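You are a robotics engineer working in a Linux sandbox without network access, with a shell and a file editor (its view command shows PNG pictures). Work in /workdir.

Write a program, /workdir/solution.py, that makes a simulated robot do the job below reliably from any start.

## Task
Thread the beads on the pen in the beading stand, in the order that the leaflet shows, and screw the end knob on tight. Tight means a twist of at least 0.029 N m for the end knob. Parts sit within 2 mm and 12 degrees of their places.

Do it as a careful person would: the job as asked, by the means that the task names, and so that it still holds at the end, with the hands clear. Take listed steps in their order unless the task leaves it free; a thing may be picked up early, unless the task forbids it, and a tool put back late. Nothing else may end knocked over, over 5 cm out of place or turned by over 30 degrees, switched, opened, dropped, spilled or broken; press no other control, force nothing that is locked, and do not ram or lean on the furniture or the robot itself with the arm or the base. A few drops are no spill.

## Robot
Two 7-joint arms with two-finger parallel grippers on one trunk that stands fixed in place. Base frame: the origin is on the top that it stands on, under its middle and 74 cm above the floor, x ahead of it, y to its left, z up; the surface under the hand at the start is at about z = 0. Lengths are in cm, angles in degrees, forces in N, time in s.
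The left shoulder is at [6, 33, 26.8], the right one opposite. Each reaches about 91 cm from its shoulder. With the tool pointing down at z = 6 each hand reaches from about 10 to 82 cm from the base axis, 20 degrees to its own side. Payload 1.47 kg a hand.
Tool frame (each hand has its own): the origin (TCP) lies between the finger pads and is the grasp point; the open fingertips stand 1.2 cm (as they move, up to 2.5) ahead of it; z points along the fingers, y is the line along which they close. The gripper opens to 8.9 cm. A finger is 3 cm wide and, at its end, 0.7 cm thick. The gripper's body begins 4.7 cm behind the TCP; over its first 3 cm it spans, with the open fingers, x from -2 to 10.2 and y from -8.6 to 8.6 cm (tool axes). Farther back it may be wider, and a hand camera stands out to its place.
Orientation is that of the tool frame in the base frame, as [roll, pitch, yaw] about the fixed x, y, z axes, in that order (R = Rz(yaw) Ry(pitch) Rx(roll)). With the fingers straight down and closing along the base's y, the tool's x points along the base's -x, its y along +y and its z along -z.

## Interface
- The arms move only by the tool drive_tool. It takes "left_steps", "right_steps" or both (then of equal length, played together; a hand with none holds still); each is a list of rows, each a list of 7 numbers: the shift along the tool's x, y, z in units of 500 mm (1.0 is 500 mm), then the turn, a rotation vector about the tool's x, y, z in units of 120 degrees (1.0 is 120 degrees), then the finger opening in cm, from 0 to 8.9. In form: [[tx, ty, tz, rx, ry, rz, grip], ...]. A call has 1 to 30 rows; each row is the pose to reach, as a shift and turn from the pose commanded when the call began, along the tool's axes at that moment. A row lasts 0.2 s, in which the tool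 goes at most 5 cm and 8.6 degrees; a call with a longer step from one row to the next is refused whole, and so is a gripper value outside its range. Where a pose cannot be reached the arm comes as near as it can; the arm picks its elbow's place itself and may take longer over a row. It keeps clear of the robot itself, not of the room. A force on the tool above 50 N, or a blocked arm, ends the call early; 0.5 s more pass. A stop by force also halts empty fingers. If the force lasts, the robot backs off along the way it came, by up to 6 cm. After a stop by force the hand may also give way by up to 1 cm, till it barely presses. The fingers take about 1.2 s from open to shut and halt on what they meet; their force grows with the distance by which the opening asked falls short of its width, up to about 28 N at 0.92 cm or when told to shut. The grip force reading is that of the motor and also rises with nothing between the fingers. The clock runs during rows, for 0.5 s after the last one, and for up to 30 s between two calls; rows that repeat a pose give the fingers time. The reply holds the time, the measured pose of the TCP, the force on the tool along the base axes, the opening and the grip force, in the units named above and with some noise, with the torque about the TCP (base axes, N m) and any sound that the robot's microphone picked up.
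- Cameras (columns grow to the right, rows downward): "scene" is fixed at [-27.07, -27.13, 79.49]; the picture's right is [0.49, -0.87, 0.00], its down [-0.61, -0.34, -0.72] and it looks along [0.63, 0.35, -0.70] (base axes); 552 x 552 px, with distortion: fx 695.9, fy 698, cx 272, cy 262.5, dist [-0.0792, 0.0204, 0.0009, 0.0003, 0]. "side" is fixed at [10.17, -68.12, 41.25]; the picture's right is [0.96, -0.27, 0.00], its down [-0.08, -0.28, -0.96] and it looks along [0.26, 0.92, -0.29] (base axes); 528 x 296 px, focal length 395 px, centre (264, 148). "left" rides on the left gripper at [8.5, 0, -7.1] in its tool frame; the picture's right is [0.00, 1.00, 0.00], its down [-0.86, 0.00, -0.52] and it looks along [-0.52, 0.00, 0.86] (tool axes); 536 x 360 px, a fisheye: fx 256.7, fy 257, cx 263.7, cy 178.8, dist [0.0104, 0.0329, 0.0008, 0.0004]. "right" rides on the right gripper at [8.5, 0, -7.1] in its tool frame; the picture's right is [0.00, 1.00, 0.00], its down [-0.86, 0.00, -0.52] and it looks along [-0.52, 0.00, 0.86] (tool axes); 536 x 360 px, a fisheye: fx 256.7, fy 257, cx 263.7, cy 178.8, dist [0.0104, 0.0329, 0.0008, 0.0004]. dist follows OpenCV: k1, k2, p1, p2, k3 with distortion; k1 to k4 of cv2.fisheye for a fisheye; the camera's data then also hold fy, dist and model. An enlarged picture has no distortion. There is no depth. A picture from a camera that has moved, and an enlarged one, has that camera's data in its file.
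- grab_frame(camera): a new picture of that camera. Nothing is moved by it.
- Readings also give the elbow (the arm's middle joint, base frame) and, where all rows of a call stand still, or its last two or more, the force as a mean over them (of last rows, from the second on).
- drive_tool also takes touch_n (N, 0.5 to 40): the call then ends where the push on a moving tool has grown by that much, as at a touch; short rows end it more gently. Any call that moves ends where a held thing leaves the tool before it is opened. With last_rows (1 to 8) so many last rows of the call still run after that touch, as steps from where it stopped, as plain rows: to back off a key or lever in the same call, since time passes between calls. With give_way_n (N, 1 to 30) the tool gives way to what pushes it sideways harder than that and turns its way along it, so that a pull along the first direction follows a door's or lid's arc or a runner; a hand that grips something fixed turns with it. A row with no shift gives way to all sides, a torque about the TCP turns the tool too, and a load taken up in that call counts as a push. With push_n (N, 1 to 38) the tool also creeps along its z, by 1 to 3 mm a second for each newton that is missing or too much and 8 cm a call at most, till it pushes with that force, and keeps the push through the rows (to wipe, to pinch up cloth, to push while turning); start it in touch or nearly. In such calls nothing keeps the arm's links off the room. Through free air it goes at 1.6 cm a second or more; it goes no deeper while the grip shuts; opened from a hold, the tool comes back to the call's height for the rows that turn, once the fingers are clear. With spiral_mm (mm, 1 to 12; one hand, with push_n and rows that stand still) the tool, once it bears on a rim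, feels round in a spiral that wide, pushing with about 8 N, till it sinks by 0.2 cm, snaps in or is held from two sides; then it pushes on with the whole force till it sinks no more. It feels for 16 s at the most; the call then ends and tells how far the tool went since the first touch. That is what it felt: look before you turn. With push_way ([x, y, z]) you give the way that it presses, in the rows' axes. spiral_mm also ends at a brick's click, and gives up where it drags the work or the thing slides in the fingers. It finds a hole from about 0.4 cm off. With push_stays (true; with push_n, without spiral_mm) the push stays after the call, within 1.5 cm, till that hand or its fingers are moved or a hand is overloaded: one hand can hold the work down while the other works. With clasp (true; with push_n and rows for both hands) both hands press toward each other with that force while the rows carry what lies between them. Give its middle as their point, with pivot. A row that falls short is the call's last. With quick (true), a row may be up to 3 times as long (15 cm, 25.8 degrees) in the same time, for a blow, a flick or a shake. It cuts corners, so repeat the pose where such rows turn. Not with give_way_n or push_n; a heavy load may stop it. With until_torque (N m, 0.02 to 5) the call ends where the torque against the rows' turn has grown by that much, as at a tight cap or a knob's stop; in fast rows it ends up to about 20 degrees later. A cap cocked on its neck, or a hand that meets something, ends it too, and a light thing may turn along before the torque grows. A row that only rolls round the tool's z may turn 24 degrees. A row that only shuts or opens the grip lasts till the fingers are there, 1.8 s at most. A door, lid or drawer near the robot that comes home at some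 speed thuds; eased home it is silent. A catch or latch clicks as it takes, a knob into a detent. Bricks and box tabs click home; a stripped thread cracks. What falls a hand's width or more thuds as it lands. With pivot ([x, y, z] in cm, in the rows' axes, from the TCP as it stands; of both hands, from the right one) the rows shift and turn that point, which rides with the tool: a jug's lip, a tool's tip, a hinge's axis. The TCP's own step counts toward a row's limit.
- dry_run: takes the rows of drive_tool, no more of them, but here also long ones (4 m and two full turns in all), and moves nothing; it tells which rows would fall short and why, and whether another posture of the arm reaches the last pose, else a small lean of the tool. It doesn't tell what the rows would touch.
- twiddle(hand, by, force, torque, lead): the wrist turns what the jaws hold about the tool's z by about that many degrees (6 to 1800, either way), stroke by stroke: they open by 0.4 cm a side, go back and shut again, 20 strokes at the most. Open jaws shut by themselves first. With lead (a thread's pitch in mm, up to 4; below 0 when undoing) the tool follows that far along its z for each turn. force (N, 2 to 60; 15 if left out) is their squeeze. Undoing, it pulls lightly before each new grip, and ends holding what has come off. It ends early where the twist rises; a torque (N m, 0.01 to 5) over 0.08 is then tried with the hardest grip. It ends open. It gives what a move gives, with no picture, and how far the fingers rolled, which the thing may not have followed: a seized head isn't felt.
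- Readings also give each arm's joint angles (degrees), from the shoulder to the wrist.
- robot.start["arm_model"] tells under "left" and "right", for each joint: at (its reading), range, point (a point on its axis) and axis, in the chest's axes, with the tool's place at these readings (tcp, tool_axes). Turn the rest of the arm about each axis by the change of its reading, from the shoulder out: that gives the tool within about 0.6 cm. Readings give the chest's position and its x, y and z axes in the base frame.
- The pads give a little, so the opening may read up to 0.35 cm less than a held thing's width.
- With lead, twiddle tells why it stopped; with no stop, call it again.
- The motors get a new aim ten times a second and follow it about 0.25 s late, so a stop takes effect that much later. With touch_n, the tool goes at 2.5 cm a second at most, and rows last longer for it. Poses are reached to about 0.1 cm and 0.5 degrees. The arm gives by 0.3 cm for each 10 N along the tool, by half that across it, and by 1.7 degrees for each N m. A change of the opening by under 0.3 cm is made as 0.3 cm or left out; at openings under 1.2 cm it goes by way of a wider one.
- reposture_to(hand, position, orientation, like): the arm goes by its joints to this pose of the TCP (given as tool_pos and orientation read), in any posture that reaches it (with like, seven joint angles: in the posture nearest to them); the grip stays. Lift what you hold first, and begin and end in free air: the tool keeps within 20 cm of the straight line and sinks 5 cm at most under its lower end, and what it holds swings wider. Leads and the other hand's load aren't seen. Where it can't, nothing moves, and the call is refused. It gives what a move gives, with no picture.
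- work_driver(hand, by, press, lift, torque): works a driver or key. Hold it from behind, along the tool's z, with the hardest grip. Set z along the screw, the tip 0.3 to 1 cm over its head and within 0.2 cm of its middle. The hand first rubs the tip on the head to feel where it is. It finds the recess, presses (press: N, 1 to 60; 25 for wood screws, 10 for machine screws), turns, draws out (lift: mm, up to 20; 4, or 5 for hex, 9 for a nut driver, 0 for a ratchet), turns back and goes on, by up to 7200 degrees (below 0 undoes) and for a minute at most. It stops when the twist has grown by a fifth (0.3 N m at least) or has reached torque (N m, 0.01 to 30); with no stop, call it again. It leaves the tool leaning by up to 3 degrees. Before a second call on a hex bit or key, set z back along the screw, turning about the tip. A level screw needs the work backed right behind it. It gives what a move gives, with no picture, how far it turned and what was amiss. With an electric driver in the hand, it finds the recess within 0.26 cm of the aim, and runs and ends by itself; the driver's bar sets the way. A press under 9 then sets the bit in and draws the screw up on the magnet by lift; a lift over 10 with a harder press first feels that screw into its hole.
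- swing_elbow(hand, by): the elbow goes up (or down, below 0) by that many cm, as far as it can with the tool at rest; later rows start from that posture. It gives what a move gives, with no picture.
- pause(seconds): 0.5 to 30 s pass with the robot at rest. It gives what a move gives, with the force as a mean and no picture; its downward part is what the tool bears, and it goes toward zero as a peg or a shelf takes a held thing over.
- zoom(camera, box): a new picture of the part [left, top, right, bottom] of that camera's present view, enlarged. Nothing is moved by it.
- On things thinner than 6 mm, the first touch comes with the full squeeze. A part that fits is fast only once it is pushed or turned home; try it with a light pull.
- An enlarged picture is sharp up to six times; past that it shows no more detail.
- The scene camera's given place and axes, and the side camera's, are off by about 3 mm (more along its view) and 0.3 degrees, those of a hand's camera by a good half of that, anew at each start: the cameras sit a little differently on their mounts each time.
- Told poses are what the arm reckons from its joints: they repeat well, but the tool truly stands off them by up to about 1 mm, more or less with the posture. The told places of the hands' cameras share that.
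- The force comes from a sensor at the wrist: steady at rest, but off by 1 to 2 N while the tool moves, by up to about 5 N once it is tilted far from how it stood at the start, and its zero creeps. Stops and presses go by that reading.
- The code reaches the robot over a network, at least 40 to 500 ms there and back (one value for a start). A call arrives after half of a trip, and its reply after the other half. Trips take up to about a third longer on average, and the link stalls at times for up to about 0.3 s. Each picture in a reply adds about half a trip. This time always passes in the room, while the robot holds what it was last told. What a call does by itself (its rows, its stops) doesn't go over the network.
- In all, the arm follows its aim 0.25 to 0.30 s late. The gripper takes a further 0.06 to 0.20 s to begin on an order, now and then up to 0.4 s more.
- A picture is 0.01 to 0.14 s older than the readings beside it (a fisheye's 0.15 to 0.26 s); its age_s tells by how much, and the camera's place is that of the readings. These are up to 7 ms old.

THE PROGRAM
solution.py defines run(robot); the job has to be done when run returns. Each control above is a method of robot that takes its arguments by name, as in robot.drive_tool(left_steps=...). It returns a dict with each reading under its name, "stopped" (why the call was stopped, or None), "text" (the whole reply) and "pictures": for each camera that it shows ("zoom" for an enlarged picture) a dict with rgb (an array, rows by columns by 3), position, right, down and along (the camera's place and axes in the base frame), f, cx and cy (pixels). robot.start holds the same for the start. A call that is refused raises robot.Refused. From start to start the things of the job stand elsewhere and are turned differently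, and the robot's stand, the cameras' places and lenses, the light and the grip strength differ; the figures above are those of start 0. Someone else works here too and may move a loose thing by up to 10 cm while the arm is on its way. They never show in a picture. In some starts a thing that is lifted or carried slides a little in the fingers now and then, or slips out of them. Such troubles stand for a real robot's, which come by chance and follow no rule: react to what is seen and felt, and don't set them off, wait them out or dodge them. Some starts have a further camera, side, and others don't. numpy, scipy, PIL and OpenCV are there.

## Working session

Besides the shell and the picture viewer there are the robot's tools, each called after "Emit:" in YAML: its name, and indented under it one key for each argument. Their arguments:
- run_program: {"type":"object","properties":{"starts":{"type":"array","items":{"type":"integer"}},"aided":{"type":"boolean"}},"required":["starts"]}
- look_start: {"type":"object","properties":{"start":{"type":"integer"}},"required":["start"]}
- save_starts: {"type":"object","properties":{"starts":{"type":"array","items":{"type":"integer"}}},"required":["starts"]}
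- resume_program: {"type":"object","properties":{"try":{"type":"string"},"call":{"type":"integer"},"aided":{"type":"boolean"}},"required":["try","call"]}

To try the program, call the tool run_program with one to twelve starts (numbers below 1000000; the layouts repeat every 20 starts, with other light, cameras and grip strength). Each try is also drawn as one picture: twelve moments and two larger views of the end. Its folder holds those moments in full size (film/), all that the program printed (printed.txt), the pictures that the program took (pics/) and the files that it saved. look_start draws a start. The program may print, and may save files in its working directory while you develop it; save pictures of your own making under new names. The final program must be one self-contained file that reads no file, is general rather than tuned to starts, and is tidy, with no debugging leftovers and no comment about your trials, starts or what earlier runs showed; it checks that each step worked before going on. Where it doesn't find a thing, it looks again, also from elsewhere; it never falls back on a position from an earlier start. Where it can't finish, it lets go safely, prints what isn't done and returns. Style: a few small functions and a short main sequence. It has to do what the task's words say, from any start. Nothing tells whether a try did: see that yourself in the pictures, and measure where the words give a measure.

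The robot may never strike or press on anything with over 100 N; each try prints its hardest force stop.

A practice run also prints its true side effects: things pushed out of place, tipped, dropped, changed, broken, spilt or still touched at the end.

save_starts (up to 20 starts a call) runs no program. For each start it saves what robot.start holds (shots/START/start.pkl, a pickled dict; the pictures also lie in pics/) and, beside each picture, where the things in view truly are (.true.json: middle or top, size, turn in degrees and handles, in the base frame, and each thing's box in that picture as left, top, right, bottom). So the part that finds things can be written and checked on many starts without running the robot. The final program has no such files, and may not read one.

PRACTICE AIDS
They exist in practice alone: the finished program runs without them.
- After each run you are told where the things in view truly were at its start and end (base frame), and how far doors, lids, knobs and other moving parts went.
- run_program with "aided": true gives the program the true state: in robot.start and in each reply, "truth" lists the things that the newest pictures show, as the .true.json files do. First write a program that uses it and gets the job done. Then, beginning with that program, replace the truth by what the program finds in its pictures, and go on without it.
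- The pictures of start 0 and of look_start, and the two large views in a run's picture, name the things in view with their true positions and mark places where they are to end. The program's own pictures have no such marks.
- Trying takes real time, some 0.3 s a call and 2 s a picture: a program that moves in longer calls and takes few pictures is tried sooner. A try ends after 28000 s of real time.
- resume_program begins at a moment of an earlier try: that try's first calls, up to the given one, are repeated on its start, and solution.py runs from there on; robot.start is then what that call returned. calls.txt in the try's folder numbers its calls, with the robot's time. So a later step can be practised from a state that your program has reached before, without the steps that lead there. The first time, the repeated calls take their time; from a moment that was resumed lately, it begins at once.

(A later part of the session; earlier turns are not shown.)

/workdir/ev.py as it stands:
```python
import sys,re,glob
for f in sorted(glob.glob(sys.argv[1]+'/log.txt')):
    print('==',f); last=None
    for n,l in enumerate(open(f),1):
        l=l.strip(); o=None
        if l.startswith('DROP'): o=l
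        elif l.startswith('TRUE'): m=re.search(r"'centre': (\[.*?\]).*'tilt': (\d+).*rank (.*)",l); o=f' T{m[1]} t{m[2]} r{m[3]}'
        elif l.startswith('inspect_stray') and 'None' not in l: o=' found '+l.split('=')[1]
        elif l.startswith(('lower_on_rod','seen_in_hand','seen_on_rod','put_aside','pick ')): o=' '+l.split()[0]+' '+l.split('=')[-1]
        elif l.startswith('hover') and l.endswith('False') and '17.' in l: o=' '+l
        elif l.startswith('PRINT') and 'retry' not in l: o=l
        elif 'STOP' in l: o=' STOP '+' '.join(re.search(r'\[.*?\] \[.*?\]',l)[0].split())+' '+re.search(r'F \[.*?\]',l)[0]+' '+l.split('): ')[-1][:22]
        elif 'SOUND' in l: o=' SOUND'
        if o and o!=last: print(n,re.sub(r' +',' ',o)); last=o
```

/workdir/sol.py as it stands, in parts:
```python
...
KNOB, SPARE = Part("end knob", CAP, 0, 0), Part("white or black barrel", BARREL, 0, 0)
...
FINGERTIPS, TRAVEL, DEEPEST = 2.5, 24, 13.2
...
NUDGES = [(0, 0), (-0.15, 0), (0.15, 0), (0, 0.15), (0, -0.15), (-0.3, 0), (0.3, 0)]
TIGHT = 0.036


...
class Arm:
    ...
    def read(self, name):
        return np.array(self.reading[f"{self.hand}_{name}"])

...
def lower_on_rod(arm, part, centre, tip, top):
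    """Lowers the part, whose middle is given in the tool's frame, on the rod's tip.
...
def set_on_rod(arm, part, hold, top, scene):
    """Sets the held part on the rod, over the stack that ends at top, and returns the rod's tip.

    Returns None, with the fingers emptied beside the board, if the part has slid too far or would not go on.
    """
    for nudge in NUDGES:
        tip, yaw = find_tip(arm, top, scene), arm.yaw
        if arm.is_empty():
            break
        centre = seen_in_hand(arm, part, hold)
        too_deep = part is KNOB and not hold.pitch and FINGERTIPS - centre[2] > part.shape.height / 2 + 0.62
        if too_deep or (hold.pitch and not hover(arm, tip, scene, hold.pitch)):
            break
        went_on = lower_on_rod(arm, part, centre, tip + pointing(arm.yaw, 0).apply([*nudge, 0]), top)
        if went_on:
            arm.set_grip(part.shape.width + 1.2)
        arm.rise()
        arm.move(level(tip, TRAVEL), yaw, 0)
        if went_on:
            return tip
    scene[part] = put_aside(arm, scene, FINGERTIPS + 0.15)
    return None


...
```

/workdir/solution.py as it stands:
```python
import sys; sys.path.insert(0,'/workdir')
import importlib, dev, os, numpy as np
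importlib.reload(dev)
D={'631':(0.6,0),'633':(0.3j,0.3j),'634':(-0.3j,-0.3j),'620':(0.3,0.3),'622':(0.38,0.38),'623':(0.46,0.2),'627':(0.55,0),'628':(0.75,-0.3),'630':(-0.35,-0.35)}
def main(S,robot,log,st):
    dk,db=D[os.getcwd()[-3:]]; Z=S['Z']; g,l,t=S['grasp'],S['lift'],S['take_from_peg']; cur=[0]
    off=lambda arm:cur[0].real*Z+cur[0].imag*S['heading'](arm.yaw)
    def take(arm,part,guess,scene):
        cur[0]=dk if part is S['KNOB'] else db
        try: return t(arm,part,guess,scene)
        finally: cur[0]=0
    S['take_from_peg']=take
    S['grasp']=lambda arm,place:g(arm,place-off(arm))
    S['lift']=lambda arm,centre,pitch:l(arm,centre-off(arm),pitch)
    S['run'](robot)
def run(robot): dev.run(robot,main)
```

Emit:
run_program:
  starts: [631,633,634]
  aided: true

```text
start 631: the program ran to its end; ended at 998 s after 642 calls; force stops 0; side effects: none; picture: runs/049_start631/film.png
truly, at the start (base frame, cm): beadable pen middle [28.0, 17.5, 9.2], turned -90.0 degrees; disc bead middle [25.3, -8.1, 2.6], turned 92.0 degrees; spacer bead middle [20.3, 4.3, 2.5], turned 92.0 degrees; disc bead middle [20.8, -12.5, 2.6], turned 92.0 degrees; spacer bead middle [20.4, 0.1, 2.5], turned 92.0 degrees; glitter ball bead middle [25.0, 0.3, 3.1], turned 92.0 degrees; spacer bead middle [20.6, -4.1, 2.5], turned 92.0 degrees; disc bead middle [25.6, -16.5, 2.6], turned 92.0 degrees; spacer bead middle [20.7, -8.3, 2.5], turned 92.0 degrees; disc bead middle [21.0, -16.7, 2.6], turned 92.0 degrees; end knob middle [24.9, 4.5, 2.9], turned 92.0 degrees; beading leaflet middle [54.0, 14.4, 13.3], turned -70.0 degrees; folded purple t-shirt middle [48.0, -32.9, 3.1], turned -89.0 degrees; barrel bead middle [25.2, -3.9, 2.9], turned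 92.0 degrees; beading stand middle [28.0, 17.5, 2.6], turned -90.0 degrees; folded purple t-shirt middle [49.0, -32.5, 1.0], turned -91.0 degrees
truly, at the end (base frame, cm): beadable pen middle [28.0, 17.5, 9.2], turned -97.0 degrees; disc bead middle [28.0, 17.5, 9.8], turned 119.0 degrees; spacer bead middle [28.0, 17.5, 10.4], turned 126.0 degrees; disc bead middle [28.0, 17.5, 11.0], turned 109.0 degrees; spacer bead middle [28.0, 17.5, 11.6], turned 109.0 degrees; glitter ball bead middle [28.0, 17.5, 12.8], turned 120.0 degrees; spacer bead middle [28.0, 17.6, 14.0], turned 143.0 degrees; disc bead middle [28.0, 17.6, 14.6], turned 126.0 degrees; spacer bead middle [28.0, 17.6, 15.2], turned 118.0 degrees; disc bead middle [28.0, 17.6, 15.8], turned 111.0 degrees; end knob middle [28.0, 17.5, 16.9], turned 145.0 degrees; beading stand middle [28.0, 17.5, 2.6], turned -90.0 degrees; beading leaflet middle [54.0, 14.4, 13.3], turned -70.0 degrees; barrel bead middle [25.2, -3.9, 2.9], turned 92.0 degrees; bead board middle [22.9, -6.1, 1.3], turned -88.0 degrees; barrel bead middle [25.5, -12.3, 2.9], turned 92.0 degrees
The beads are threaded and the end knob is tight.

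start 633: the program ran to its end; ended at 726 s after 558 calls; force stops 0; side effects: none; picture: runs/049_start633/film.png
truly, at the start (base frame, cm): beadable pen middle [23.0, 17.5, 9.2], turned -90.0 degrees; disc bead middle [29.7, -5.4, 2.6], turned 89.0 degrees; spacer bead middle [25.4, 7.3, 2.5], turned 89.0 degrees; disc bead middle [25.1, -9.5, 2.6], turned 89.0 degrees; spacer bead middle [25.3, 3.1, 2.5], turned 89.0 degrees; glitter ball bead middle [29.9, 3.0, 3.1], turned 89.0 degrees; spacer bead middle [25.2, -1.1, 2.5], turned 89.0 degrees; disc bead middle [29.6, -13.8, 2.6], turned 89.0 degrees; spacer bead middle [25.1, -5.3, 2.5], turned 89.0 degrees; disc bead middle [25.0, -13.7, 2.6], turned 89.0 degrees; end knob middle [30.0, 7.2, 2.9], turned 89.0 degrees; beading leaflet middle [49.1, 13.5, 13.3], turned -89.0 degrees; folded purple t-shirt middle [43.0, -33.0, 3.1], turned -89.0 degrees; folded purple t-shirt middle [44.0, -32.5, 1.0], turned -91.0 degrees; barrel bead middle [29.7, -9.6, 2.9], turned 89.0 degrees; barrel bead middle [29.8, -1.2, 2.9], turned 89.0 degrees
truly, at the end (base frame, cm): beadable pen middle [23.0, 17.5, 9.2], turned -96.0 degrees; disc bead middle [23.0, 17.5, 9.8], turned 114.0 degrees; spacer bead middle [23.0, 17.5, 10.4], turned 115.0 degrees; disc bead middle [23.0, 17.5, 11.0], turned 105.0 degrees; spacer bead middle [23.0, 17.4, 11.6], turned 121.0 degrees; glitter ball bead middle [23.1, 17.5, 12.8], turned 94.0 degrees; spacer bead middle [23.1, 17.5, 14.0], turned 110.0 degrees; disc bead middle [23.0, 17.5, 14.6], turned 129.0 degrees; spacer bead middle [23.0, 17.4, 15.2], turned 128.0 degrees; disc bead middle [23.0, 17.5, 15.8], turned 106.0 degrees; end knob middle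 [23.0, 17.5, 16.9], turned 66.0 degrees; beading stand middle [23.0, 17.5, 2.6], turned -90.0 degrees; beading leaflet middle [49.1, 13.5, 13.3], turned -89.0 degrees; barrel bead middle [29.8, -1.2, 2.9], turned 89.0 degrees; bead board middle [27.4, -3.3, 1.3], turned -91.0 degrees; barrel bead middle [29.6, -9.6, 2.9], turned 89.0 degrees
The beads are threaded and the end knob is tight.

start 634: the program ran to its end; ended at 798 s after 544 calls; force stops 0; side effects: none; picture: runs/049_start634/film.png
truly, at the start (base frame, cm): beadable pen middle [23.0, 7.5, 9.2], turned -90.0 degrees; disc bead middle [28.9, -16.2, 2.6], turned 69.0 degrees; spacer bead middle [29.0, -2.8, 2.5], turned 69.0 degrees; disc bead middle [23.1, -18.5, 2.6], turned 69.0 degrees; spacer bead middle [27.5, -6.7, 2.5], turned 69.0 degrees; glitter ball bead middle [31.8, -8.3, 3.1], turned 69.0 degrees; spacer bead middle [26.0, -10.6, 2.5], turned 69.0 degrees; disc bead middle [25.9, -24.0, 2.6], turned 69.0 degrees; spacer bead middle [24.5, -14.6, 2.5], turned 69.0 degrees; disc bead middle [21.6, -22.4, 2.6], turned 69.0 degrees; end knob middle [33.3, -4.4, 2.9], turned 69.0 degrees; barrel bead middle [30.3, -12.2, 2.9], turned 69.0 degrees; beading leaflet middle [52.1, -0.2, 13.3], turned -79.0 degrees; folded purple t-shirt middle [43.0, -43.0, 3.1], turned -89.0 degrees; barrel bead middle [27.4, -20.1, 2.9], turned 69.0 degrees; bead board middle [27.4, -13.4, 1.3], turned -111.0 degrees
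truly, at the end (base frame, cm): beadable pen middle [23.0, 7.5, 9.2], turned -96.0 degrees; disc bead middle [23.0, 7.6, 9.8], turned 71.0 degrees; spacer bead middle [23.0, 7.6, 10.4], turned 62.0 degrees; disc bead middle [23.0, 7.6, 11.0], turned 84.0 degrees; spacer bead middle [22.9, 7.5, 11.6], turned 17.0 degrees; glitter ball bead middle [23.0, 7.6, 12.8], turned 61.0 degrees; spacer bead middle [22.9, 7.5, 14.0], turned 61.0 degrees; disc bead middle [23.0, 7.6, 14.6], turned 80.0 degrees; spacer bead middle [23.0, 7.6, 15.2], turned 79.0 degrees; disc bead middle [23.0, 7.6, 15.8], turned 94.0 degrees; end knob middle [23.0, 7.5, 16.9], turned 5.0 degrees; beading stand middle [23.0, 7.5, 2.6], turned -90.0 degrees; barrel bead middle [30.4, -12.2, 2.9], turned 70.0 degrees; beading leaflet middle [52.1, -0.2, 13.3], turned -79.0 degrees; bead board middle [27.6, -13.4, 1.3], turned -111.0 degrees; barrel bead middle [27.5, -20.1, 2.9], turned 69.0 degrees
The beads are threaded and the end knob is tight.
```

```bash
cd /workdir && for d in runs/049*; do echo $d $(grep -E "seen_in_hand  " $d/log.txt | sed -E 's/.*= \[ *([-0-9.]+) +([-0-9.]+) +([-0-9.]+) *\]/\1,\3/' | tr '\n' ' ') False:$(grep -c "lower_on_rod.*False" $d/log.txt); done; python3 ev.py runs/049_start631 | tail -14 | cut -c1-110; grep -n "seen_in_hand  \|lower_on_rod " runs/049_start631/log.txt | tail -12 | cut -c1-110
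```

```text
runs/049_start631 -0.01,1.44 0.,1.54 0.01,1.5 0.06,1.56 -0.07,0.88 0.03,1.58 0.05,1.43 0.09,1.54 0.06,1.43 -0.1,1. -0.75,1.92 False:0
runs/049_start633 0.18,1.57 0.25,1.54 0.32,1.46 0.25,1.58 0.27,1. 0.01,1.59 0.13,1.42 0.12,1.41 0.19,1.56 0.35,1.35 0.01,1.62 0.01,1.62 False:2
runs/049_start634 -0.11,1.39 -0.09,1.62 -0.08,1.44 -0.1,1.52 -0.3,0.88 -0.06,1.53 -0.06,1.44 -0.08,1.44 -0.09,1.45 -0.1,1.59 -0.28,1.23 -0.38,1.67 False:2
574  seen_on_rod True
618  pick ([-0.01 0.03 1.54] 0)
635  seen_in_hand [-0.1 -0.01 1. ]
645  put_aside [ 32.25 -14.73 0.65]
661  found ([ 32.29 -14.79 0.7 ] 0 0)
670  pick ([-0.01 -0.05 1.88] 0)
673  STOP [30.17, 3.2, 23.98] [-179.9, 0.0, -46.3] F [-0.2, 0.0, 0.3] the held thing left th
695  put_aside [ 32.26 -14.72 0.65]
790  found ([37.21 -6.79 0.63] 90 310)
803  pick ([-0.75 0.06 1.92] -90)
819  seen_in_hand [-0.75 -0. 1.92]
826  STOP [28.25, 19.31, 18.08] [-130.3, -90.0, -144.7] F [0.0, 0.3, 1.0] the force on the tool 
834  lower_on_rod True
972 PRINT The beads are threaded and the end knob is tight.
330:  lower_on_rod  pink ball [-0.07  0.03  0.88] [28.03 17.44 17.  ] 11.850 = True
386:  seen_in_hand  gold spacer ([0.02 0.04 1.58] 0) = [ 0.03 -0.03  1.58]
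389:  lower_on_rod  gold spacer [ 0.03 -0.03  1.58] [28.03 17.44 17.  ] 13.630 = True
445:  seen_in_hand  purple disc ([ 0.01 -0.04  1.43] 0) = [0.05 0.03 1.43]
448:  lower_on_rod  purple disc [0.05 0.03 1.43] [28.01 17.45 17.  ] 14.130 = True
504:  seen_in_hand  gold spacer ([ 0.07 -0.    1.54] 0) = [ 0.09 -0.02  1.54]
507:  lower_on_rod  gold spacer [ 0.09 -0.02  1.54] [28.02 17.45 17.  ] 14.880 = True
563:  seen_in_hand  red disc ([0.04 0.01 1.43] 0) = [0.06 0.02 1.43]
566:  lower_on_rod  red disc [0.06 0.02 1.43] [28.09 17.43 17.  ] 15.380 = True
635:  seen_in_hand  end knob ([-0.01  0.03  1.54] 0) = [-0.1  -0.01  1.  ]
819:  seen_in_hand  end knob ([-0.75  0.06  1.92] -90) = [-0.75 -0.    1.92]
834:  lower_on_rod  end knob [-0.75 -0.    1.92] [28.07 17.46 17.  ] 16.130 = True
```

```bash
cd /workdir && python3 - <<'E'
s=open('sol.py').read()
def rep(a,b):
    global s
    assert s.count(a)==1,a
    s=s.replace(a,b)
rep('''        too_deep = part is KNOB and not hold.pitch and FINGERTIPS - centre[2] > part.shape.height / 2 + 0.62
''','''        too_deep = part is KNOB and not hold.pitch and centre[2] < KNOB_REACH
''')
rep('''TIGHT = 0.036
''','''KNOB_REACH = 1.18  # with its middle less far ahead of the TCP, the fingertips keep the knob off the rod
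TIGHT = 0.036
''')
open('sol.py','w').write(s)
E
cp sol.py sol_v11.py; cp sol.py solution.py; awk 'length>120' solution.py | wc -l; python3 -c "import solution"; sed -n '/^def set_on_rod/,/^def seen_on_rod/p' solution.py
```

```text
0
def set_on_rod(arm, part, hold, top, scene):
    """Sets the held part on the rod, over the stack that ends at top, and returns the rod's tip.

    Returns None, with the fingers emptied beside the board, if the part has slid too far or would not go on.
    """
    for nudge in NUDGES:
        tip, yaw = find_tip(arm, top, scene), arm.yaw
        if arm.is_empty():
            break
        centre = seen_in_hand(arm, part, hold)
        too_deep = part is KNOB and not hold.pitch and centre[2] < KNOB_REACH
        if too_deep or (hold.pitch and not hover(arm, tip, scene, hold.pitch)):
            break
        went_on = lower_on_rod(arm, part, centre, tip + pointing(arm.yaw, 0).apply([*nudge, 0]), top)
        if went_on:
            arm.set_grip(part.shape.width + 1.2)
        arm.rise()
        arm.move(level(tip, TRAVEL), yaw, 0)
        if went_on:
            return tip
    scene[part] = put_aside(arm, scene, FINGERTIPS + 0.15)
    return None


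def seen_on_rod(arm, bead, middle):
```

Emit:
run_program:
  starts: [640,641,642,643,644,645,646,647,648,649]

```text
start 640: the program ran to its end; ended at 852 s after 535 calls; force stops 0; side effects: none; picture: runs/050_start640/film.png
truly, at the start (base frame, cm): beadable pen middle [23.0, 22.5, 9.2], turned -90.0 degrees; disc bead middle [24.7, -1.2, 2.6], turned 107.0 degrees; spacer bead middle [16.6, 9.5, 2.5], turned 107.0 degrees; disc bead middle [21.6, -6.6, 2.6], turned 107.0 degrees; spacer bead middle [17.9, 5.4, 2.5], turned 107.0 degrees; glitter ball bead middle [22.3, 6.8, 3.1], turned 107.0 degrees; spacer bead middle [19.1, 1.4, 2.5], turned 107.0 degrees; disc bead middle [27.2, -9.2, 2.6], turned 107.0 degrees; spacer bead middle [20.4, -2.6, 2.5], turned 107.0 degrees; disc bead middle [22.8, -10.6, 2.6], turned 107.0 degrees; end knob middle [21.0, 10.8, 2.9], turned 107.0 degrees; beading leaflet middle [51.8, 26.1, 13.3], turned -96.0 degrees; barrel bead middle [26.0, -5.2, 2.9], turned 107.0 degrees; folded purple t-shirt middle [43.0, -28.0, 3.1], turned -89.0 degrees; barrel bead middle [23.5, 2.8, 2.9], turned 107.0 degrees; folded purple t-shirt middle [44.0, -27.5, 1.0], turned -91.0 degrees
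truly, at the end (base frame, cm): beadable pen middle [23.0, 22.5, 9.2], turned -96.0 degrees; disc bead middle [23.1, 22.5, 9.8], turned 111.0 degrees; spacer bead middle [23.0, 22.5, 10.4], turned 165.0 degrees; disc bead middle [23.0, 22.6, 11.0], turned 136.0 degrees; spacer bead middle [23.1, 22.5, 11.6], turned 86.0 degrees; glitter ball bead middle [23.0, 22.5, 12.8], turned 121.0 degrees; spacer bead middle [23.0, 22.5, 14.0], turned 121.0 degrees; disc bead middle [23.1, 22.5, 14.6], turned 108.0 degrees; spacer bead middle [23.1, 22.5, 15.2], turned 130.0 degrees; disc bead middle [23.0, 22.5, 15.8], turned 139.0 degrees; end knob middle [23.0, 22.5, 16.9], turned 64.0 degrees; beading stand middle [23.0, 22.5, 2.6], turned -90.0 degrees; barrel bead middle [23.6, 2.9, 2.9], turned 107.0 degrees; beading leaflet middle [51.8, 26.1, 13.3], turned -96.0 degrees; bead board middle [22.1, 0.2, 1.3], turned -73.0 degrees; barrel bead middle [26.1, -5.1, 2.9], turned 107.0 degrees
The beads are threaded and the end knob is tight.

start 641: the program ran to its end; ended at 774 s after 521 calls; force stops 0; side effects: none; picture: runs/050_start641/film.png
truly, at the start (base frame, cm): beadable pen middle [18.0, 22.5, 9.2], turned -90.0 degrees; disc bead middle [15.8, -1.3, 2.6], turned 76.0 degrees; spacer bead middle [14.4, 12.0, 2.5], turned 76.0 degrees; disc bead middle [10.3, -4.3, 2.6], turned 76.0 degrees; spacer bead middle [13.4, 8.0, 2.5], turned 76.0 degrees; glitter ball bead middle [17.8, 6.9, 3.1], turned 76.0 degrees; spacer bead middle [12.3, 3.9, 2.5], turned 76.0 degrees; disc bead middle [13.8, -9.5, 2.6], turned 76.0 degrees; spacer bead middle [11.3, -0.2, 2.5], turned 76.0 degrees; disc bead middle [9.3, -8.3, 2.6], turned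 76.0 degrees; end knob middle [18.8, 10.9, 2.9], turned 76.0 degrees; beading leaflet middle [42.7, 11.2, 13.3], turned -69.0 degrees; folded purple t-shirt middle [38.0, -28.0, 3.1], turned -89.0 degrees; folded purple t-shirt middle [39.0, -27.6, 1.0], turned -91.0 degrees; beading stand middle [18.0, 22.5, 2.6], turned -90.0 degrees; barrel bead middle [16.8, 2.8, 2.9], turned 76.0 degrees
truly, at the end (base frame, cm): beadable pen middle [18.0, 22.5, 9.2], turned -97.0 degrees; disc bead middle [18.0, 22.5, 9.8], turned 24.0 degrees; disc bead middle [18.0, 22.5, 11.0], turned 70.0 degrees; glitter ball bead middle [18.0, 22.6, 12.8], turned 0.0 degrees; spacer bead middle [18.0, 22.5, 14.0], turned 35.0 degrees; disc bead middle [18.0, 22.5, 14.6], turned 100.0 degrees; disc bead middle [18.0, 22.5, 15.8], turned 67.0 degrees; end knob middle [18.0, 22.5, 16.9], turned -57.0 degrees; beading stand middle [18.0, 22.5, 2.6], turned -90.0 degrees; barrel bead middle [16.8, 2.9, 2.9], turned 76.0 degrees; beading leaflet middle [42.7, 11.2, 13.3], turned -69.0 degrees; bead board middle [14.1, 1.4, 1.3], turned -104.0 degrees; barrel bead middle [14.8, -5.3, 2.9], turned 76.0 degrees; purple t-shirt middle [37.3, 63.9, 3.4], its own corners (two of the hem, then the upper outer ends) [[35.8, 59.5, 0.1], [35.4, 65.0, 0.1], [35.4, 73.8, 0.1], [42.5, 59.4, 0.1]], the middle of its top edge [37.5, 66.9, 5.7], 19% lying open
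The beads are threaded and the end knob is tight.

start 642: the program ran to its end; ended at 765 s after 530 calls; force stops 0; side effects: none; picture: runs/050_start642/film.png
truly, at the start (base frame, cm): beadable pen middle [28.0, 27.5, 9.2], turned -90.0 degrees; disc bead middle [24.4, 0.4, 2.6], turned 59.0 degrees; spacer bead middle [26.8, 13.6, 2.5], turned 59.0 degrees; disc bead middle [18.3, -0.9, 2.6], turned 59.0 degrees; spacer bead middle [24.7, 10.0, 2.5], turned 59.0 degrees; glitter ball bead middle [28.6, 7.7, 3.1], turned 59.0 degrees; spacer bead middle [22.5, 6.4, 2.5], turned 59.0 degrees; disc bead middle [20.1, -6.8, 2.6], turned 59.0 degrees; spacer bead middle [20.4, 2.8, 2.5], turned 59.0 degrees; disc bead middle [16.1, -4.5, 2.6], turned 59.0 degrees; end knob middle [30.8, 11.3, 2.9], turned 59.0 degrees; folded purple t-shirt middle [48.0, -23.0, 3.1], turned -89.0 degrees; beading stand middle [28.0, 27.5, 2.6], turned -90.0 degrees; folded purple t-shirt middle [49.0, -22.6, 1.0], turned -91.0 degrees; beading leaflet middle [55.5, 20.4, 13.3], turned -82.0 degrees; barrel bead middle [26.5, 4.0, 2.9], turned 59.0 degrees
truly, at the end (base frame, cm): beadable pen middle [28.0, 27.5, 9.2], turned -96.0 degrees; disc bead middle [28.1, 27.5, 9.8], turned 89.0 degrees; spacer bead middle [28.0, 27.5, 10.4], turned 100.0 degrees; disc bead middle [28.1, 27.5, 11.0], turned 84.0 degrees; spacer bead middle [28.0, 27.5, 11.6], turned 98.0 degrees; glitter ball bead middle [28.1, 27.5, 12.8], turned 96.0 degrees; spacer bead middle [28.1, 27.5, 14.0], turned 92.0 degrees; disc bead middle [28.1, 27.5, 14.6], turned 107.0 degrees; spacer bead middle [28.1, 27.5, 15.2], turned 90.0 degrees; disc bead middle [28.1,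 27.5, 15.8], turned 66.0 degrees; end knob middle [28.0, 27.5, 16.9], turned 44.0 degrees; beading stand middle [28.0, 27.5, 2.6], turned -90.0 degrees; beading leaflet middle [55.5, 20.4, 13.3], turned -82.0 degrees; barrel bead middle [26.5, 4.1, 2.9], turned 59.0 degrees; bead board middle [23.5, 3.4, 1.3], turned -121.0 degrees; barrel bead middle [22.3, -3.2, 2.9], turned 59.0 degrees
The beads are threaded and the end knob is tight.

start 643: the program ran to its end; ended at 1478 s after 1062 calls; force stops 0; side effects: none; picture: runs/050_start643/film.png
truly, at the start (base frame, cm): beadable pen middle [28.0, 17.5, 9.2], turned -90.0 degrees; disc bead middle [26.2, -7.4, 2.6], turned 99.0 degrees; spacer bead middle [19.8, 4.3, 2.5], turned 99.0 degrees; disc bead middle [22.3, -12.3, 2.6], turned 99.0 degrees; spacer bead middle [20.4, 0.2, 2.5], turned 99.0 degrees; glitter ball bead middle [25.0, 0.9, 3.1], turned 99.0 degrees; spacer bead middle [21.1, -4.0, 2.5], turned 99.0 degrees; disc bead middle [27.5, -15.7, 2.6], turned 99.0 degrees; spacer bead middle [21.7, -8.1, 2.5], turned 99.0 degrees; disc bead middle [22.9, -16.4, 2.6], turned 99.0 degrees; end knob middle [24.4, 5.0, 2.9], turned 99.0 degrees; folded purple t-shirt middle [48.0, -33.0, 3.1], turned -89.0 degrees; folded purple t-shirt middle [49.0, -32.6, 1.0], turned -91.0 degrees; beading leaflet middle [55.1, 17.2, 13.3], turned -94.0 degrees; beading stand middle [28.0, 17.5, 2.6], turned -90.0 degrees; barrel bead middle [25.6, -3.3, 2.9], turned 99.0 degrees
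truly, at the end (base frame, cm): beadable pen middle [28.0, 17.5, 9.2], turned -90.0 degrees; disc bead middle [28.0, 17.4, 9.8], turned 115.0 degrees; spacer bead middle [28.0, 17.5, 10.4], turned 143.0 degrees; disc bead middle [28.0, 17.5, 11.0], turned 128.0 degrees; spacer bead middle [28.0, 17.5, 11.6], turned 128.0 degrees; glitter ball bead middle [28.0, 17.5, 12.8], turned 128.0 degrees; spacer bead middle [28.0, 17.5, 14.0], turned 113.0 degrees; disc bead middle [28.0, 17.5, 14.6], turned 122.0 degrees; spacer bead middle [28.0, 17.5, 15.2], turned 122.0 degrees; disc bead middle [28.0, 17.5, 15.8], turned 125.0 degrees; end knob middle [26.7, -5.9, 1.6], turned 61.0 degrees; barrel bead middle [27.1, -11.5, 2.9], turned 99.0 degrees; barrel bead middle [25.8, -3.2, 2.9], turned 99.0 degrees; bead board middle [23.9, -5.7, 1.3], turned -81.0 degrees; folded purple t-shirt middle [48.0, -33.0, 3.1], turned -89.0 degrees; folded purple t-shirt middle [49.0, -32.6, 1.0], turned -91.0 degrees
The other hand takes over: the end knob could not be picked up.
Stopped: the end knob could not be picked up. Not done: end knob.

start 644: the program ran to its end; ended at 863 s after 642 calls; force stops 0; side effects: none; picture: runs/050_start644/film.png
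truly, at the start (base frame, cm): beadable pen middle [18.0, 27.5, 9.2], turned -90.0 degrees; disc bead middle [18.0, 1.7, 2.6], turned 60.0 degrees; spacer bead middle [20.3, 14.9, 2.5], turned 60.0 degrees; disc bead middle [11.9, 0.4, 2.6], turned 60.0 degrees; spacer bead middle [18.2, 11.3, 2.5], turned 60.0 degrees; glitter ball bead middle [22.2, 9.0, 3.1], turned 60.0 degrees; spacer bead middle [16.1, 7.6, 2.5], turned 60.0 degrees; disc bead middle [13.8, -5.6, 2.6], turned 60.0 degrees; spacer bead middle [14.0, 4.0, 2.5], turned 60.0 degrees; disc bead middle [9.8, -3.3, 2.6], turned 60.0 degrees; end knob middle [24.3, 12.6, 2.9], turned 60.0 degrees; beading leaflet middle [46.4, 15.6, 13.3], turned -90.0 degrees; beading stand middle [18.0, 27.5, 2.6], turned -90.0 degrees; folded purple t-shirt middle [38.0, -23.0, 3.1], turned -89.0 degrees; folded purple t-shirt middle [39.0, -22.6, 1.0], turned -91.0 degrees; barrel bead middle [20.1, 5.3, 2.9], turned 60.0 degrees
truly, at the end (base frame, cm): beadable pen middle [18.0, 27.5, 9.2], turned -96.0 degrees; disc bead middle [18.0, 27.5, 9.8], turned -1.0 degrees; spacer bead middle [18.0, 27.5, 10.4], turned -18.0 degrees; disc bead middle [18.0, 27.5, 11.0], turned 27.0 degrees; spacer bead middle [18.0, 27.5, 11.6], turned -66.0 degrees; glitter ball bead middle [18.0, 27.5, 12.8], turned -44.0 degrees; spacer bead middle [18.0, 27.5, 14.0], turned -34.0 degrees; disc bead middle [18.0, 27.5, 14.6], turned 36.0 degrees; spacer bead middle [18.0, 27.5, 15.2], turned 7.0 degrees; disc bead middle [18.0, 27.5, 15.8], turned 42.0 degrees; end knob middle [18.0, 27.5, 16.9], turned -75.0 degrees; beading stand middle [18.0, 27.5, 2.6], turned -90.0 degrees; barrel bead middle [20.1, 5.3, 2.9], turned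 60.0 degrees; beading leaflet middle [46.4, 15.6, 13.3], turned -90.0 degrees; bead board middle [17.1, 4.6, 1.3], turned -120.0 degrees; barrel bead middle [16.0, -2.0, 2.9], turned 60.0 degrees
The beads are threaded and the end knob is tight.

start 645: the program ran to its end; ended at 814 s after 629 calls; force stops 0; side effects: none; picture: runs/050_start645/film.png
truly, at the start (base frame, cm): beadable pen middle [18.0, 27.5, 9.2], turned -90.0 degrees; disc bead middle [24.7, 2.2, 2.6], turned 76.0 degrees; spacer bead middle [23.3, 15.5, 2.5], turned 76.0 degrees; disc bead middle [19.2, -0.8, 2.6], turned 76.0 degrees; spacer bead middle [22.3, 11.4, 2.5], turned 76.0 degrees; glitter ball bead middle [26.7, 10.3, 3.1], turned 76.0 degrees; spacer bead middle [21.2, 7.4, 2.5], turned 76.0 degrees; disc bead middle [22.6, -6.0, 2.6], turned 76.0 degrees; spacer bead middle [20.2, 3.3, 2.5], turned 76.0 degrees; disc bead middle [18.1, -4.8, 2.6], turned 76.0 degrees; end knob middle [27.8, 14.4, 2.9], turned 76.0 degrees; beading leaflet middle [42.7, 28.9, 13.3], turned -90.0 degrees; barrel bead middle [23.6, -1.9, 2.9], turned 76.0 degrees; beading stand middle [18.0, 27.5, 2.6], turned -90.0 degrees; barrel bead middle [25.7, 6.2, 2.9], turned 76.0 degrees; bead board middle [22.9, 4.8, 1.3], turned -104.0 degrees
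truly, at the end (base frame, cm): beadable pen middle [18.0, 27.5, 9.2], turned -96.0 degrees; disc bead middle [18.0, 27.5, 9.8], turned -5.0 degrees; spacer bead middle [18.0, 27.5, 10.4], turned -20.0 degrees; disc bead middle [18.0, 27.6, 11.0], turned 1.0 degrees; spacer bead middle [18.0, 27.5, 11.6], turned -19.0 degrees; glitter ball bead middle [17.9, 27.5, 12.8], turned -89.0 degrees; spacer bead middle [18.0, 27.5, 14.0], turned -18.0 degrees; disc bead middle [18.0, 27.5, 14.6], turned -5.0 degrees; spacer bead middle [18.0, 27.5, 15.2], turned -18.0 degrees; disc bead middle [18.0, 27.5, 15.8], turned 53.0 degrees; end knob middle [18.0, 27.5, 16.9], turned -143.0 degrees; beading stand middle [18.0, 27.5, 2.6], turned -90.0 degrees; beading leaflet middle [42.7, 28.9, 13.3], turned -90.0 degrees; barrel bead middle [25.7, 6.3, 2.9], turned 76.0 degrees; bead board middle [23.0, 4.8, 1.3], turned -104.0 degrees; barrel bead middle [23.6, -1.9, 2.9], turned 76.0 degrees
The beads are threaded and the end knob is tight.

start 646: the program ran to its end; ended at 657 s after 511 calls; force stops 0; side effects: none; picture: runs/050_start646/film.png
truly, at the start (base frame, cm): beadable pen middle [28.0, 22.5, 9.2], turned -90.0 degrees; disc bead middle [33.2, -1.3, 2.6], turned 99.0 degrees; spacer bead middle [26.7, 10.4, 2.5], turned 99.0 degrees; disc bead middle [29.2, -6.2, 2.6], turned 99.0 degrees; spacer bead middle [27.4, 6.3, 2.5], turned 99.0 degrees; glitter ball bead middle [31.9, 7.0, 3.1], turned 99.0 degrees; spacer bead middle [28.0, 2.1, 2.5], turned 99.0 degrees; disc bead middle [34.4, -9.7, 2.6], turned 99.0 degrees; spacer bead middle [28.6, -2.0, 2.5], turned 99.0 degrees; disc bead middle [29.9, -10.3, 2.6], turned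 99.0 degrees; end knob middle [31.3, 11.1, 2.9], turned 99.0 degrees; barrel bead middle [33.8, -5.5, 2.9], turned 99.0 degrees; beading leaflet middle [55.9, 20.4, 13.3], turned -86.0 degrees; barrel bead middle [32.5, 2.8, 2.9], turned 99.0 degrees; beading stand middle [28.0, 22.5, 2.6], turned -90.0 degrees; folded purple t-shirt middle [48.0, -27.9, 3.1], turned -89.0 degrees
truly, at the end (base frame, cm): beadable pen middle [28.0, 22.5, 9.2], turned -97.0 degrees; disc bead middle [28.0, 22.5, 9.8], turned 130.0 degrees; spacer bead middle [28.0, 22.5, 10.4], turned 127.0 degrees; disc bead middle [28.0, 22.5, 11.0], turned 127.0 degrees; spacer bead middle [28.0, 22.5, 11.6], turned 138.0 degrees; glitter ball bead middle [28.0, 22.5, 12.8], turned 115.0 degrees; spacer bead middle [28.0, 22.5, 14.0], turned 121.0 degrees; disc bead middle [28.0, 22.5, 14.6], turned 155.0 degrees; spacer bead middle [28.0, 22.5, 15.2], turned -146.0 degrees; disc bead middle [28.0, 22.5, 15.8], turned 123.0 degrees; end knob middle [28.0, 22.5, 16.9], turned 64.0 degrees; beading stand middle [28.0, 22.5, 2.6], turned -90.0 degrees; barrel bead middle [32.6, 2.9, 2.9], turned 99.0 degrees; beading leaflet middle [55.9, 20.4, 13.3], turned -86.0 degrees; bead board middle [30.7, 0.4, 1.3], turned -81.0 degrees; barrel bead middle [33.9, -5.4, 2.9], turned 99.0 degrees
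The beads are threaded and the end knob is tight.

start 647: the program ran to its end; ended at 668 s after 514 calls; force stops 0; side effects: none; picture: runs/050_start647/film.png
truly, at the start (base frame, cm): beadable pen middle [28.0, 22.5, 9.2], turned -90.0 degrees; disc bead middle [34.7, -3.5, 2.6], turned 71.0 degrees; spacer bead middle [34.4, 9.9, 2.5], turned 71.0 degrees; disc bead middle [28.9, -5.9, 2.6], turned 71.0 degrees; spacer bead middle [33.0, 6.0, 2.5], turned 71.0 degrees; glitter ball bead middle [37.4, 4.5, 3.1], turned 71.0 degrees; spacer bead middle [31.7, 2.0, 2.5], turned 71.0 degrees; disc bead middle [31.9, -11.4, 2.6], turned 71.0 degrees; spacer bead middle [30.3, -2.0, 2.5], turned 71.0 degrees; disc bead middle [27.6, -9.9, 2.6], turned 71.0 degrees; end knob middle [38.7, 8.5, 2.9], turned 71.0 degrees; barrel bead middle [33.3, -7.4, 2.9], turned 71.0 degrees; barrel bead middle [36.0, 0.5, 2.9], turned 71.0 degrees; bead board middle [33.2, -0.7, 1.3], turned -109.0 degrees; folded purple t-shirt middle [48.0, -27.9, 3.1], turned -89.0 degrees; beading leaflet middle [56.6, 17.9, 13.3], turned -98.0 degrees
truly, at the end (base frame, cm): beadable pen middle [28.0, 22.5, 9.2], turned -97.0 degrees; disc bead middle [28.1, 22.5, 9.8], turned 83.0 degrees; spacer bead middle [28.0, 22.5, 10.4], turned 90.0 degrees; disc bead middle [28.0, 22.5, 11.0], turned 73.0 degrees; spacer bead middle [28.0, 22.5, 11.6], turned 74.0 degrees; glitter ball bead middle [28.0, 22.5, 12.8], turned 119.0 degrees; spacer bead middle [28.0, 22.5, 14.0], turned 73.0 degrees; disc bead middle [28.0, 22.5, 14.6], turned 65.0 degrees; spacer bead middle [28.0, 22.5, 15.2], turned 90.0 degrees; disc bead middle [28.0, 22.5, 15.8], turned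 92.0 degrees; end knob middle [28.0, 22.5, 16.9], turned 63.0 degrees; beading stand middle [28.0, 22.5, 2.6], turned -90.0 degrees; beading leaflet middle [56.6, 17.9, 13.3], turned -98.0 degrees; barrel bead middle [36.0, 0.5, 2.9], turned 71.0 degrees; bead board middle [33.2, -0.7, 1.3], turned -109.0 degrees; barrel bead middle [33.3, -7.4, 2.9], turned 71.0 degrees
The beads are threaded and the end knob is tight.

start 648: the program ran to its end; ended at 664 s after 513 calls; force stops 0; side effects: none; picture: runs/050_start648/film.png
truly, at the start (base frame, cm): beadable pen middle [18.0, 12.5, 9.2], turned -90.0 degrees; disc bead middle [21.7, -8.7, 2.6], turned 120.0 degrees; spacer bead middle [11.5, 0.0, 2.5], turned 120.0 degrees; disc bead middle [19.8, -14.6, 2.6], turned 120.0 degrees; spacer bead middle [13.5, -3.7, 2.5], turned 120.0 degrees; glitter ball bead middle [17.5, -1.4, 3.1], turned 120.0 degrees; spacer bead middle [15.6, -7.3, 2.5], turned 120.0 degrees; disc bead middle [25.9, -16.0, 2.6], turned 120.0 degrees; spacer bead middle [17.7, -11.0, 2.5], turned 120.0 degrees; disc bead middle [21.9, -18.2, 2.6], turned 120.0 degrees; end knob middle [15.4, 2.3, 2.9], turned 120.0 degrees; folded purple t-shirt middle [38.0, -38.0, 3.1], turned -89.0 degrees; beading leaflet middle [44.9, 1.6, 13.3], turned -93.0 degrees; folded purple t-shirt middle [39.0, -37.5, 1.0], turned -91.0 degrees; barrel bead middle [19.6, -5.0, 2.9], turned 120.0 degrees; barrel bead middle [23.8, -12.3, 2.9], turned 120.0 degrees
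truly, at the end (base frame, cm): beadable pen middle [18.0, 12.5, 9.2], turned -96.0 degrees; disc bead middle [18.0, 12.5, 9.8], turned 128.0 degrees; spacer bead middle [18.0, 12.4, 10.4], turned 44.0 degrees; disc bead middle [18.0, 12.5, 11.0], turned 135.0 degrees; spacer bead middle [18.0, 12.4, 11.6], turned 76.0 degrees; glitter ball bead middle [18.0, 12.5, 12.8], turned 85.0 degrees; spacer bead middle [18.0, 12.5, 14.0], turned 84.0 degrees; disc bead middle [18.0, 12.4, 14.6], turned 128.0 degrees; spacer bead middle [18.0, 12.5, 15.2], turned 144.0 degrees; disc bead middle [18.0, 12.5, 15.8], turned 131.0 degrees; end knob middle [18.0, 12.5, 16.9], turned -23.0 degrees; beading stand middle [18.0, 12.5, 2.6], turned -90.0 degrees; barrel bead middle [19.6, -5.0, 2.9], turned 120.0 degrees; beading leaflet middle [44.9, 1.6, 13.3], turned -93.0 degrees; bead board middle [18.7, -8.0, 1.3], turned -60.0 degrees; barrel bead middle [23.8, -12.3, 2.9], turned 120.0 degrees
The beads are threaded and the end knob is tight.

start 649: the program ran to its end; ended at 697 s after 530 calls; force stops 0; side effects: none; picture: runs/050_start649/film.png
truly, at the start (base frame, cm): beadable pen middle [18.0, 17.5, 9.2], turned -90.0 degrees; disc bead middle [22.0, -5.5, 2.6], turned 97.0 degrees; spacer bead middle [16.0, 6.5, 2.5], turned 97.0 degrees; disc bead middle [17.9, -10.2, 2.6], turned 97.0 degrees; spacer bead middle [16.5, 2.3, 2.5], turned 97.0 degrees; glitter ball bead middle [21.1, 2.8, 3.1], turned 97.0 degrees; spacer bead middle [17.0, -1.9, 2.5], turned 97.0 degrees; disc bead middle [23.0, -13.8, 2.6], turned 97.0 degrees; spacer bead middle [17.4, -6.0, 2.5], turned 97.0 degrees; disc bead middle [18.4, -14.4, 2.6],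 turned 97.0 degrees; end knob middle [20.6, 7.0, 2.9], turned 97.0 degrees; beading leaflet middle [46.3, 5.4, 13.3], turned -97.0 degrees; barrel bead middle [21.5, -1.3, 2.9], turned 97.0 degrees; barrel bead middle [22.5, -9.7, 2.9], turned 97.0 degrees; folded purple t-shirt middle [38.0, -33.0, 3.1], turned -89.0 degrees; bead board middle [19.5, -3.7, 1.3], turned -83.0 degrees
truly, at the end (base frame, cm): beadable pen middle [18.0, 17.5, 9.2], turned -97.0 degrees; disc bead middle [18.0, 17.5, 9.8], turned 86.0 degrees; spacer bead middle [18.0, 17.5, 10.4], turned 5.0 degrees; disc bead middle [17.9, 17.5, 11.0], turned 107.0 degrees; spacer bead middle [18.0, 17.5, 11.6], turned 38.0 degrees; glitter ball bead middle [18.0, 17.5, 12.8], turned 97.0 degrees; spacer bead middle [18.0, 17.5, 14.0], turned 57.0 degrees; disc bead middle [17.9, 17.5, 14.6], turned 100.0 degrees; spacer bead middle [18.0, 17.5, 15.2], turned 88.0 degrees; disc bead middle [18.0, 17.5, 15.8], turned 106.0 degrees; end knob middle [18.0, 17.5, 16.9], turned 53.0 degrees; beading stand middle [18.0, 17.5, 2.6], turned -90.0 degrees; barrel bead middle [21.5, -1.3, 2.9], turned 96.0 degrees; bead board middle [19.4, -3.7, 1.3], turned -84.0 degrees; beading leaflet middle [46.3, 5.4, 13.3], turned -97.0 degrees; barrel bead middle [22.4, -9.7, 2.9], turned 96.0 degrees
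The beads are threaded and the end knob is tight.
```

```bash
cd /workdir && ls && cmp sol.py solution.py && ls runs/050_start643 runs/050_start643/pics | head -100 && cat runs/050_start643/printed.txt
```

```text
__pycache__
cfg.json
collect.py
collect2.py
dev.py
ev.py
last.sh
lay.py
lib.py
mont.py
p1.py
p2.py
p3.py
p4.py
p5.py
p6.py
pics
probe.py
rep.py
runs
shim.py
shim_drop.py
shim_full.py
shim_leaf.py
shim_slide.py
shim_slip.py
shim_stray.py
shots
sol.py
sol_v1.py
sol_v10.py
sol_v11.py
sol_v2.py
sol_v3.py
sol_v4.py
sol_v5.py
sol_v6.py
sol_v7.py
sol_v8.py
sol_v9.py
solution.py
start0
t1.py
t10.py
t11.py
t12.py
t13.py
t14.py
t15.py
t16.py
t17.py
t18.py
t19.py
t2.py
t20.py
t21.py
t22.py
t23.py
t24.py
t25.py
t3.py
t30.pkl
t30.py
t31.pkl
t31.py
t4.py
t40.py
t41.py
t5.py
t6.py
t7.py
t8.py
t9.py
tq.py
tr.py
v
vis.py
runs/050_start643:
calls.txt
film
film.png
pics
printed.txt
solution.py

runs/050_start643/pics:
000_left.json
000_left.png
000_right.json
000_right.png
000_scene.json
000_scene.png
000_side.json
000_side.png
001_left.json
001_left.png
002_right.json
002_right.png
010_left.json
010_left.png
014_zoom.json
014_zoom.png
020_zoom.json
020_zoom.png
022_zoom.json
022_zoom.png
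028_zoom.json
028_zoom.png
030_zoom.json
030_zoom.png
035_left.json
035_left.png
036_zoom.json
036_zoom.png
042_zoom.json
042_zoom.png
045_zoom.json
045_zoom.png
059_zoom.json
059_zoom.png
061_zoom.json
061_zoom.png
063_zoom.json
063_zoom.png
072_zoom.json
072_zoom.png
077_left.json
077_left.png
078_zoom.json
078_zoom.png
084_zoom.json
084_zoom.png
087_zoom.json
087_zoom.png
1004_right.json
1004_right.png
1005_zoom.json
1005_zoom.png
100_zoom.json
100_zoom.png
1010_zoom.json
1010_zoom.png
1012_zoom.json
1012_zoom.png
1019_zoom.json
1019_zoom.png
1021_zoom.json
1021_zoom.png
1028_zoom.json
1028_zoom.png
102_zoom.json
102_zoom.png
1030_zoom.json
1030_zoom.png
1038_zoom.json
1038_zoom.png
1040_zoom.json
1040_zoom.png
1045_right.json
1045_right.png
1046_zoom.json
1046_zoom.png
1051_zoom.json
1051_zoom.png
1053_zoom.json
1053_zoom.png
105_zoom.json
105_zoom.png
1060_zoom.json
1060_zoom.png
1062_zoom.json
1062_zoom.png
1069_zoom.json
1069_zoom.png
1071_zoom.json
1071_zoom.png
1078_zoom.json
The other hand takes over: the end knob could not be picked up.
Stopped: the end knob could not be picked up. Not done: end knob.
```

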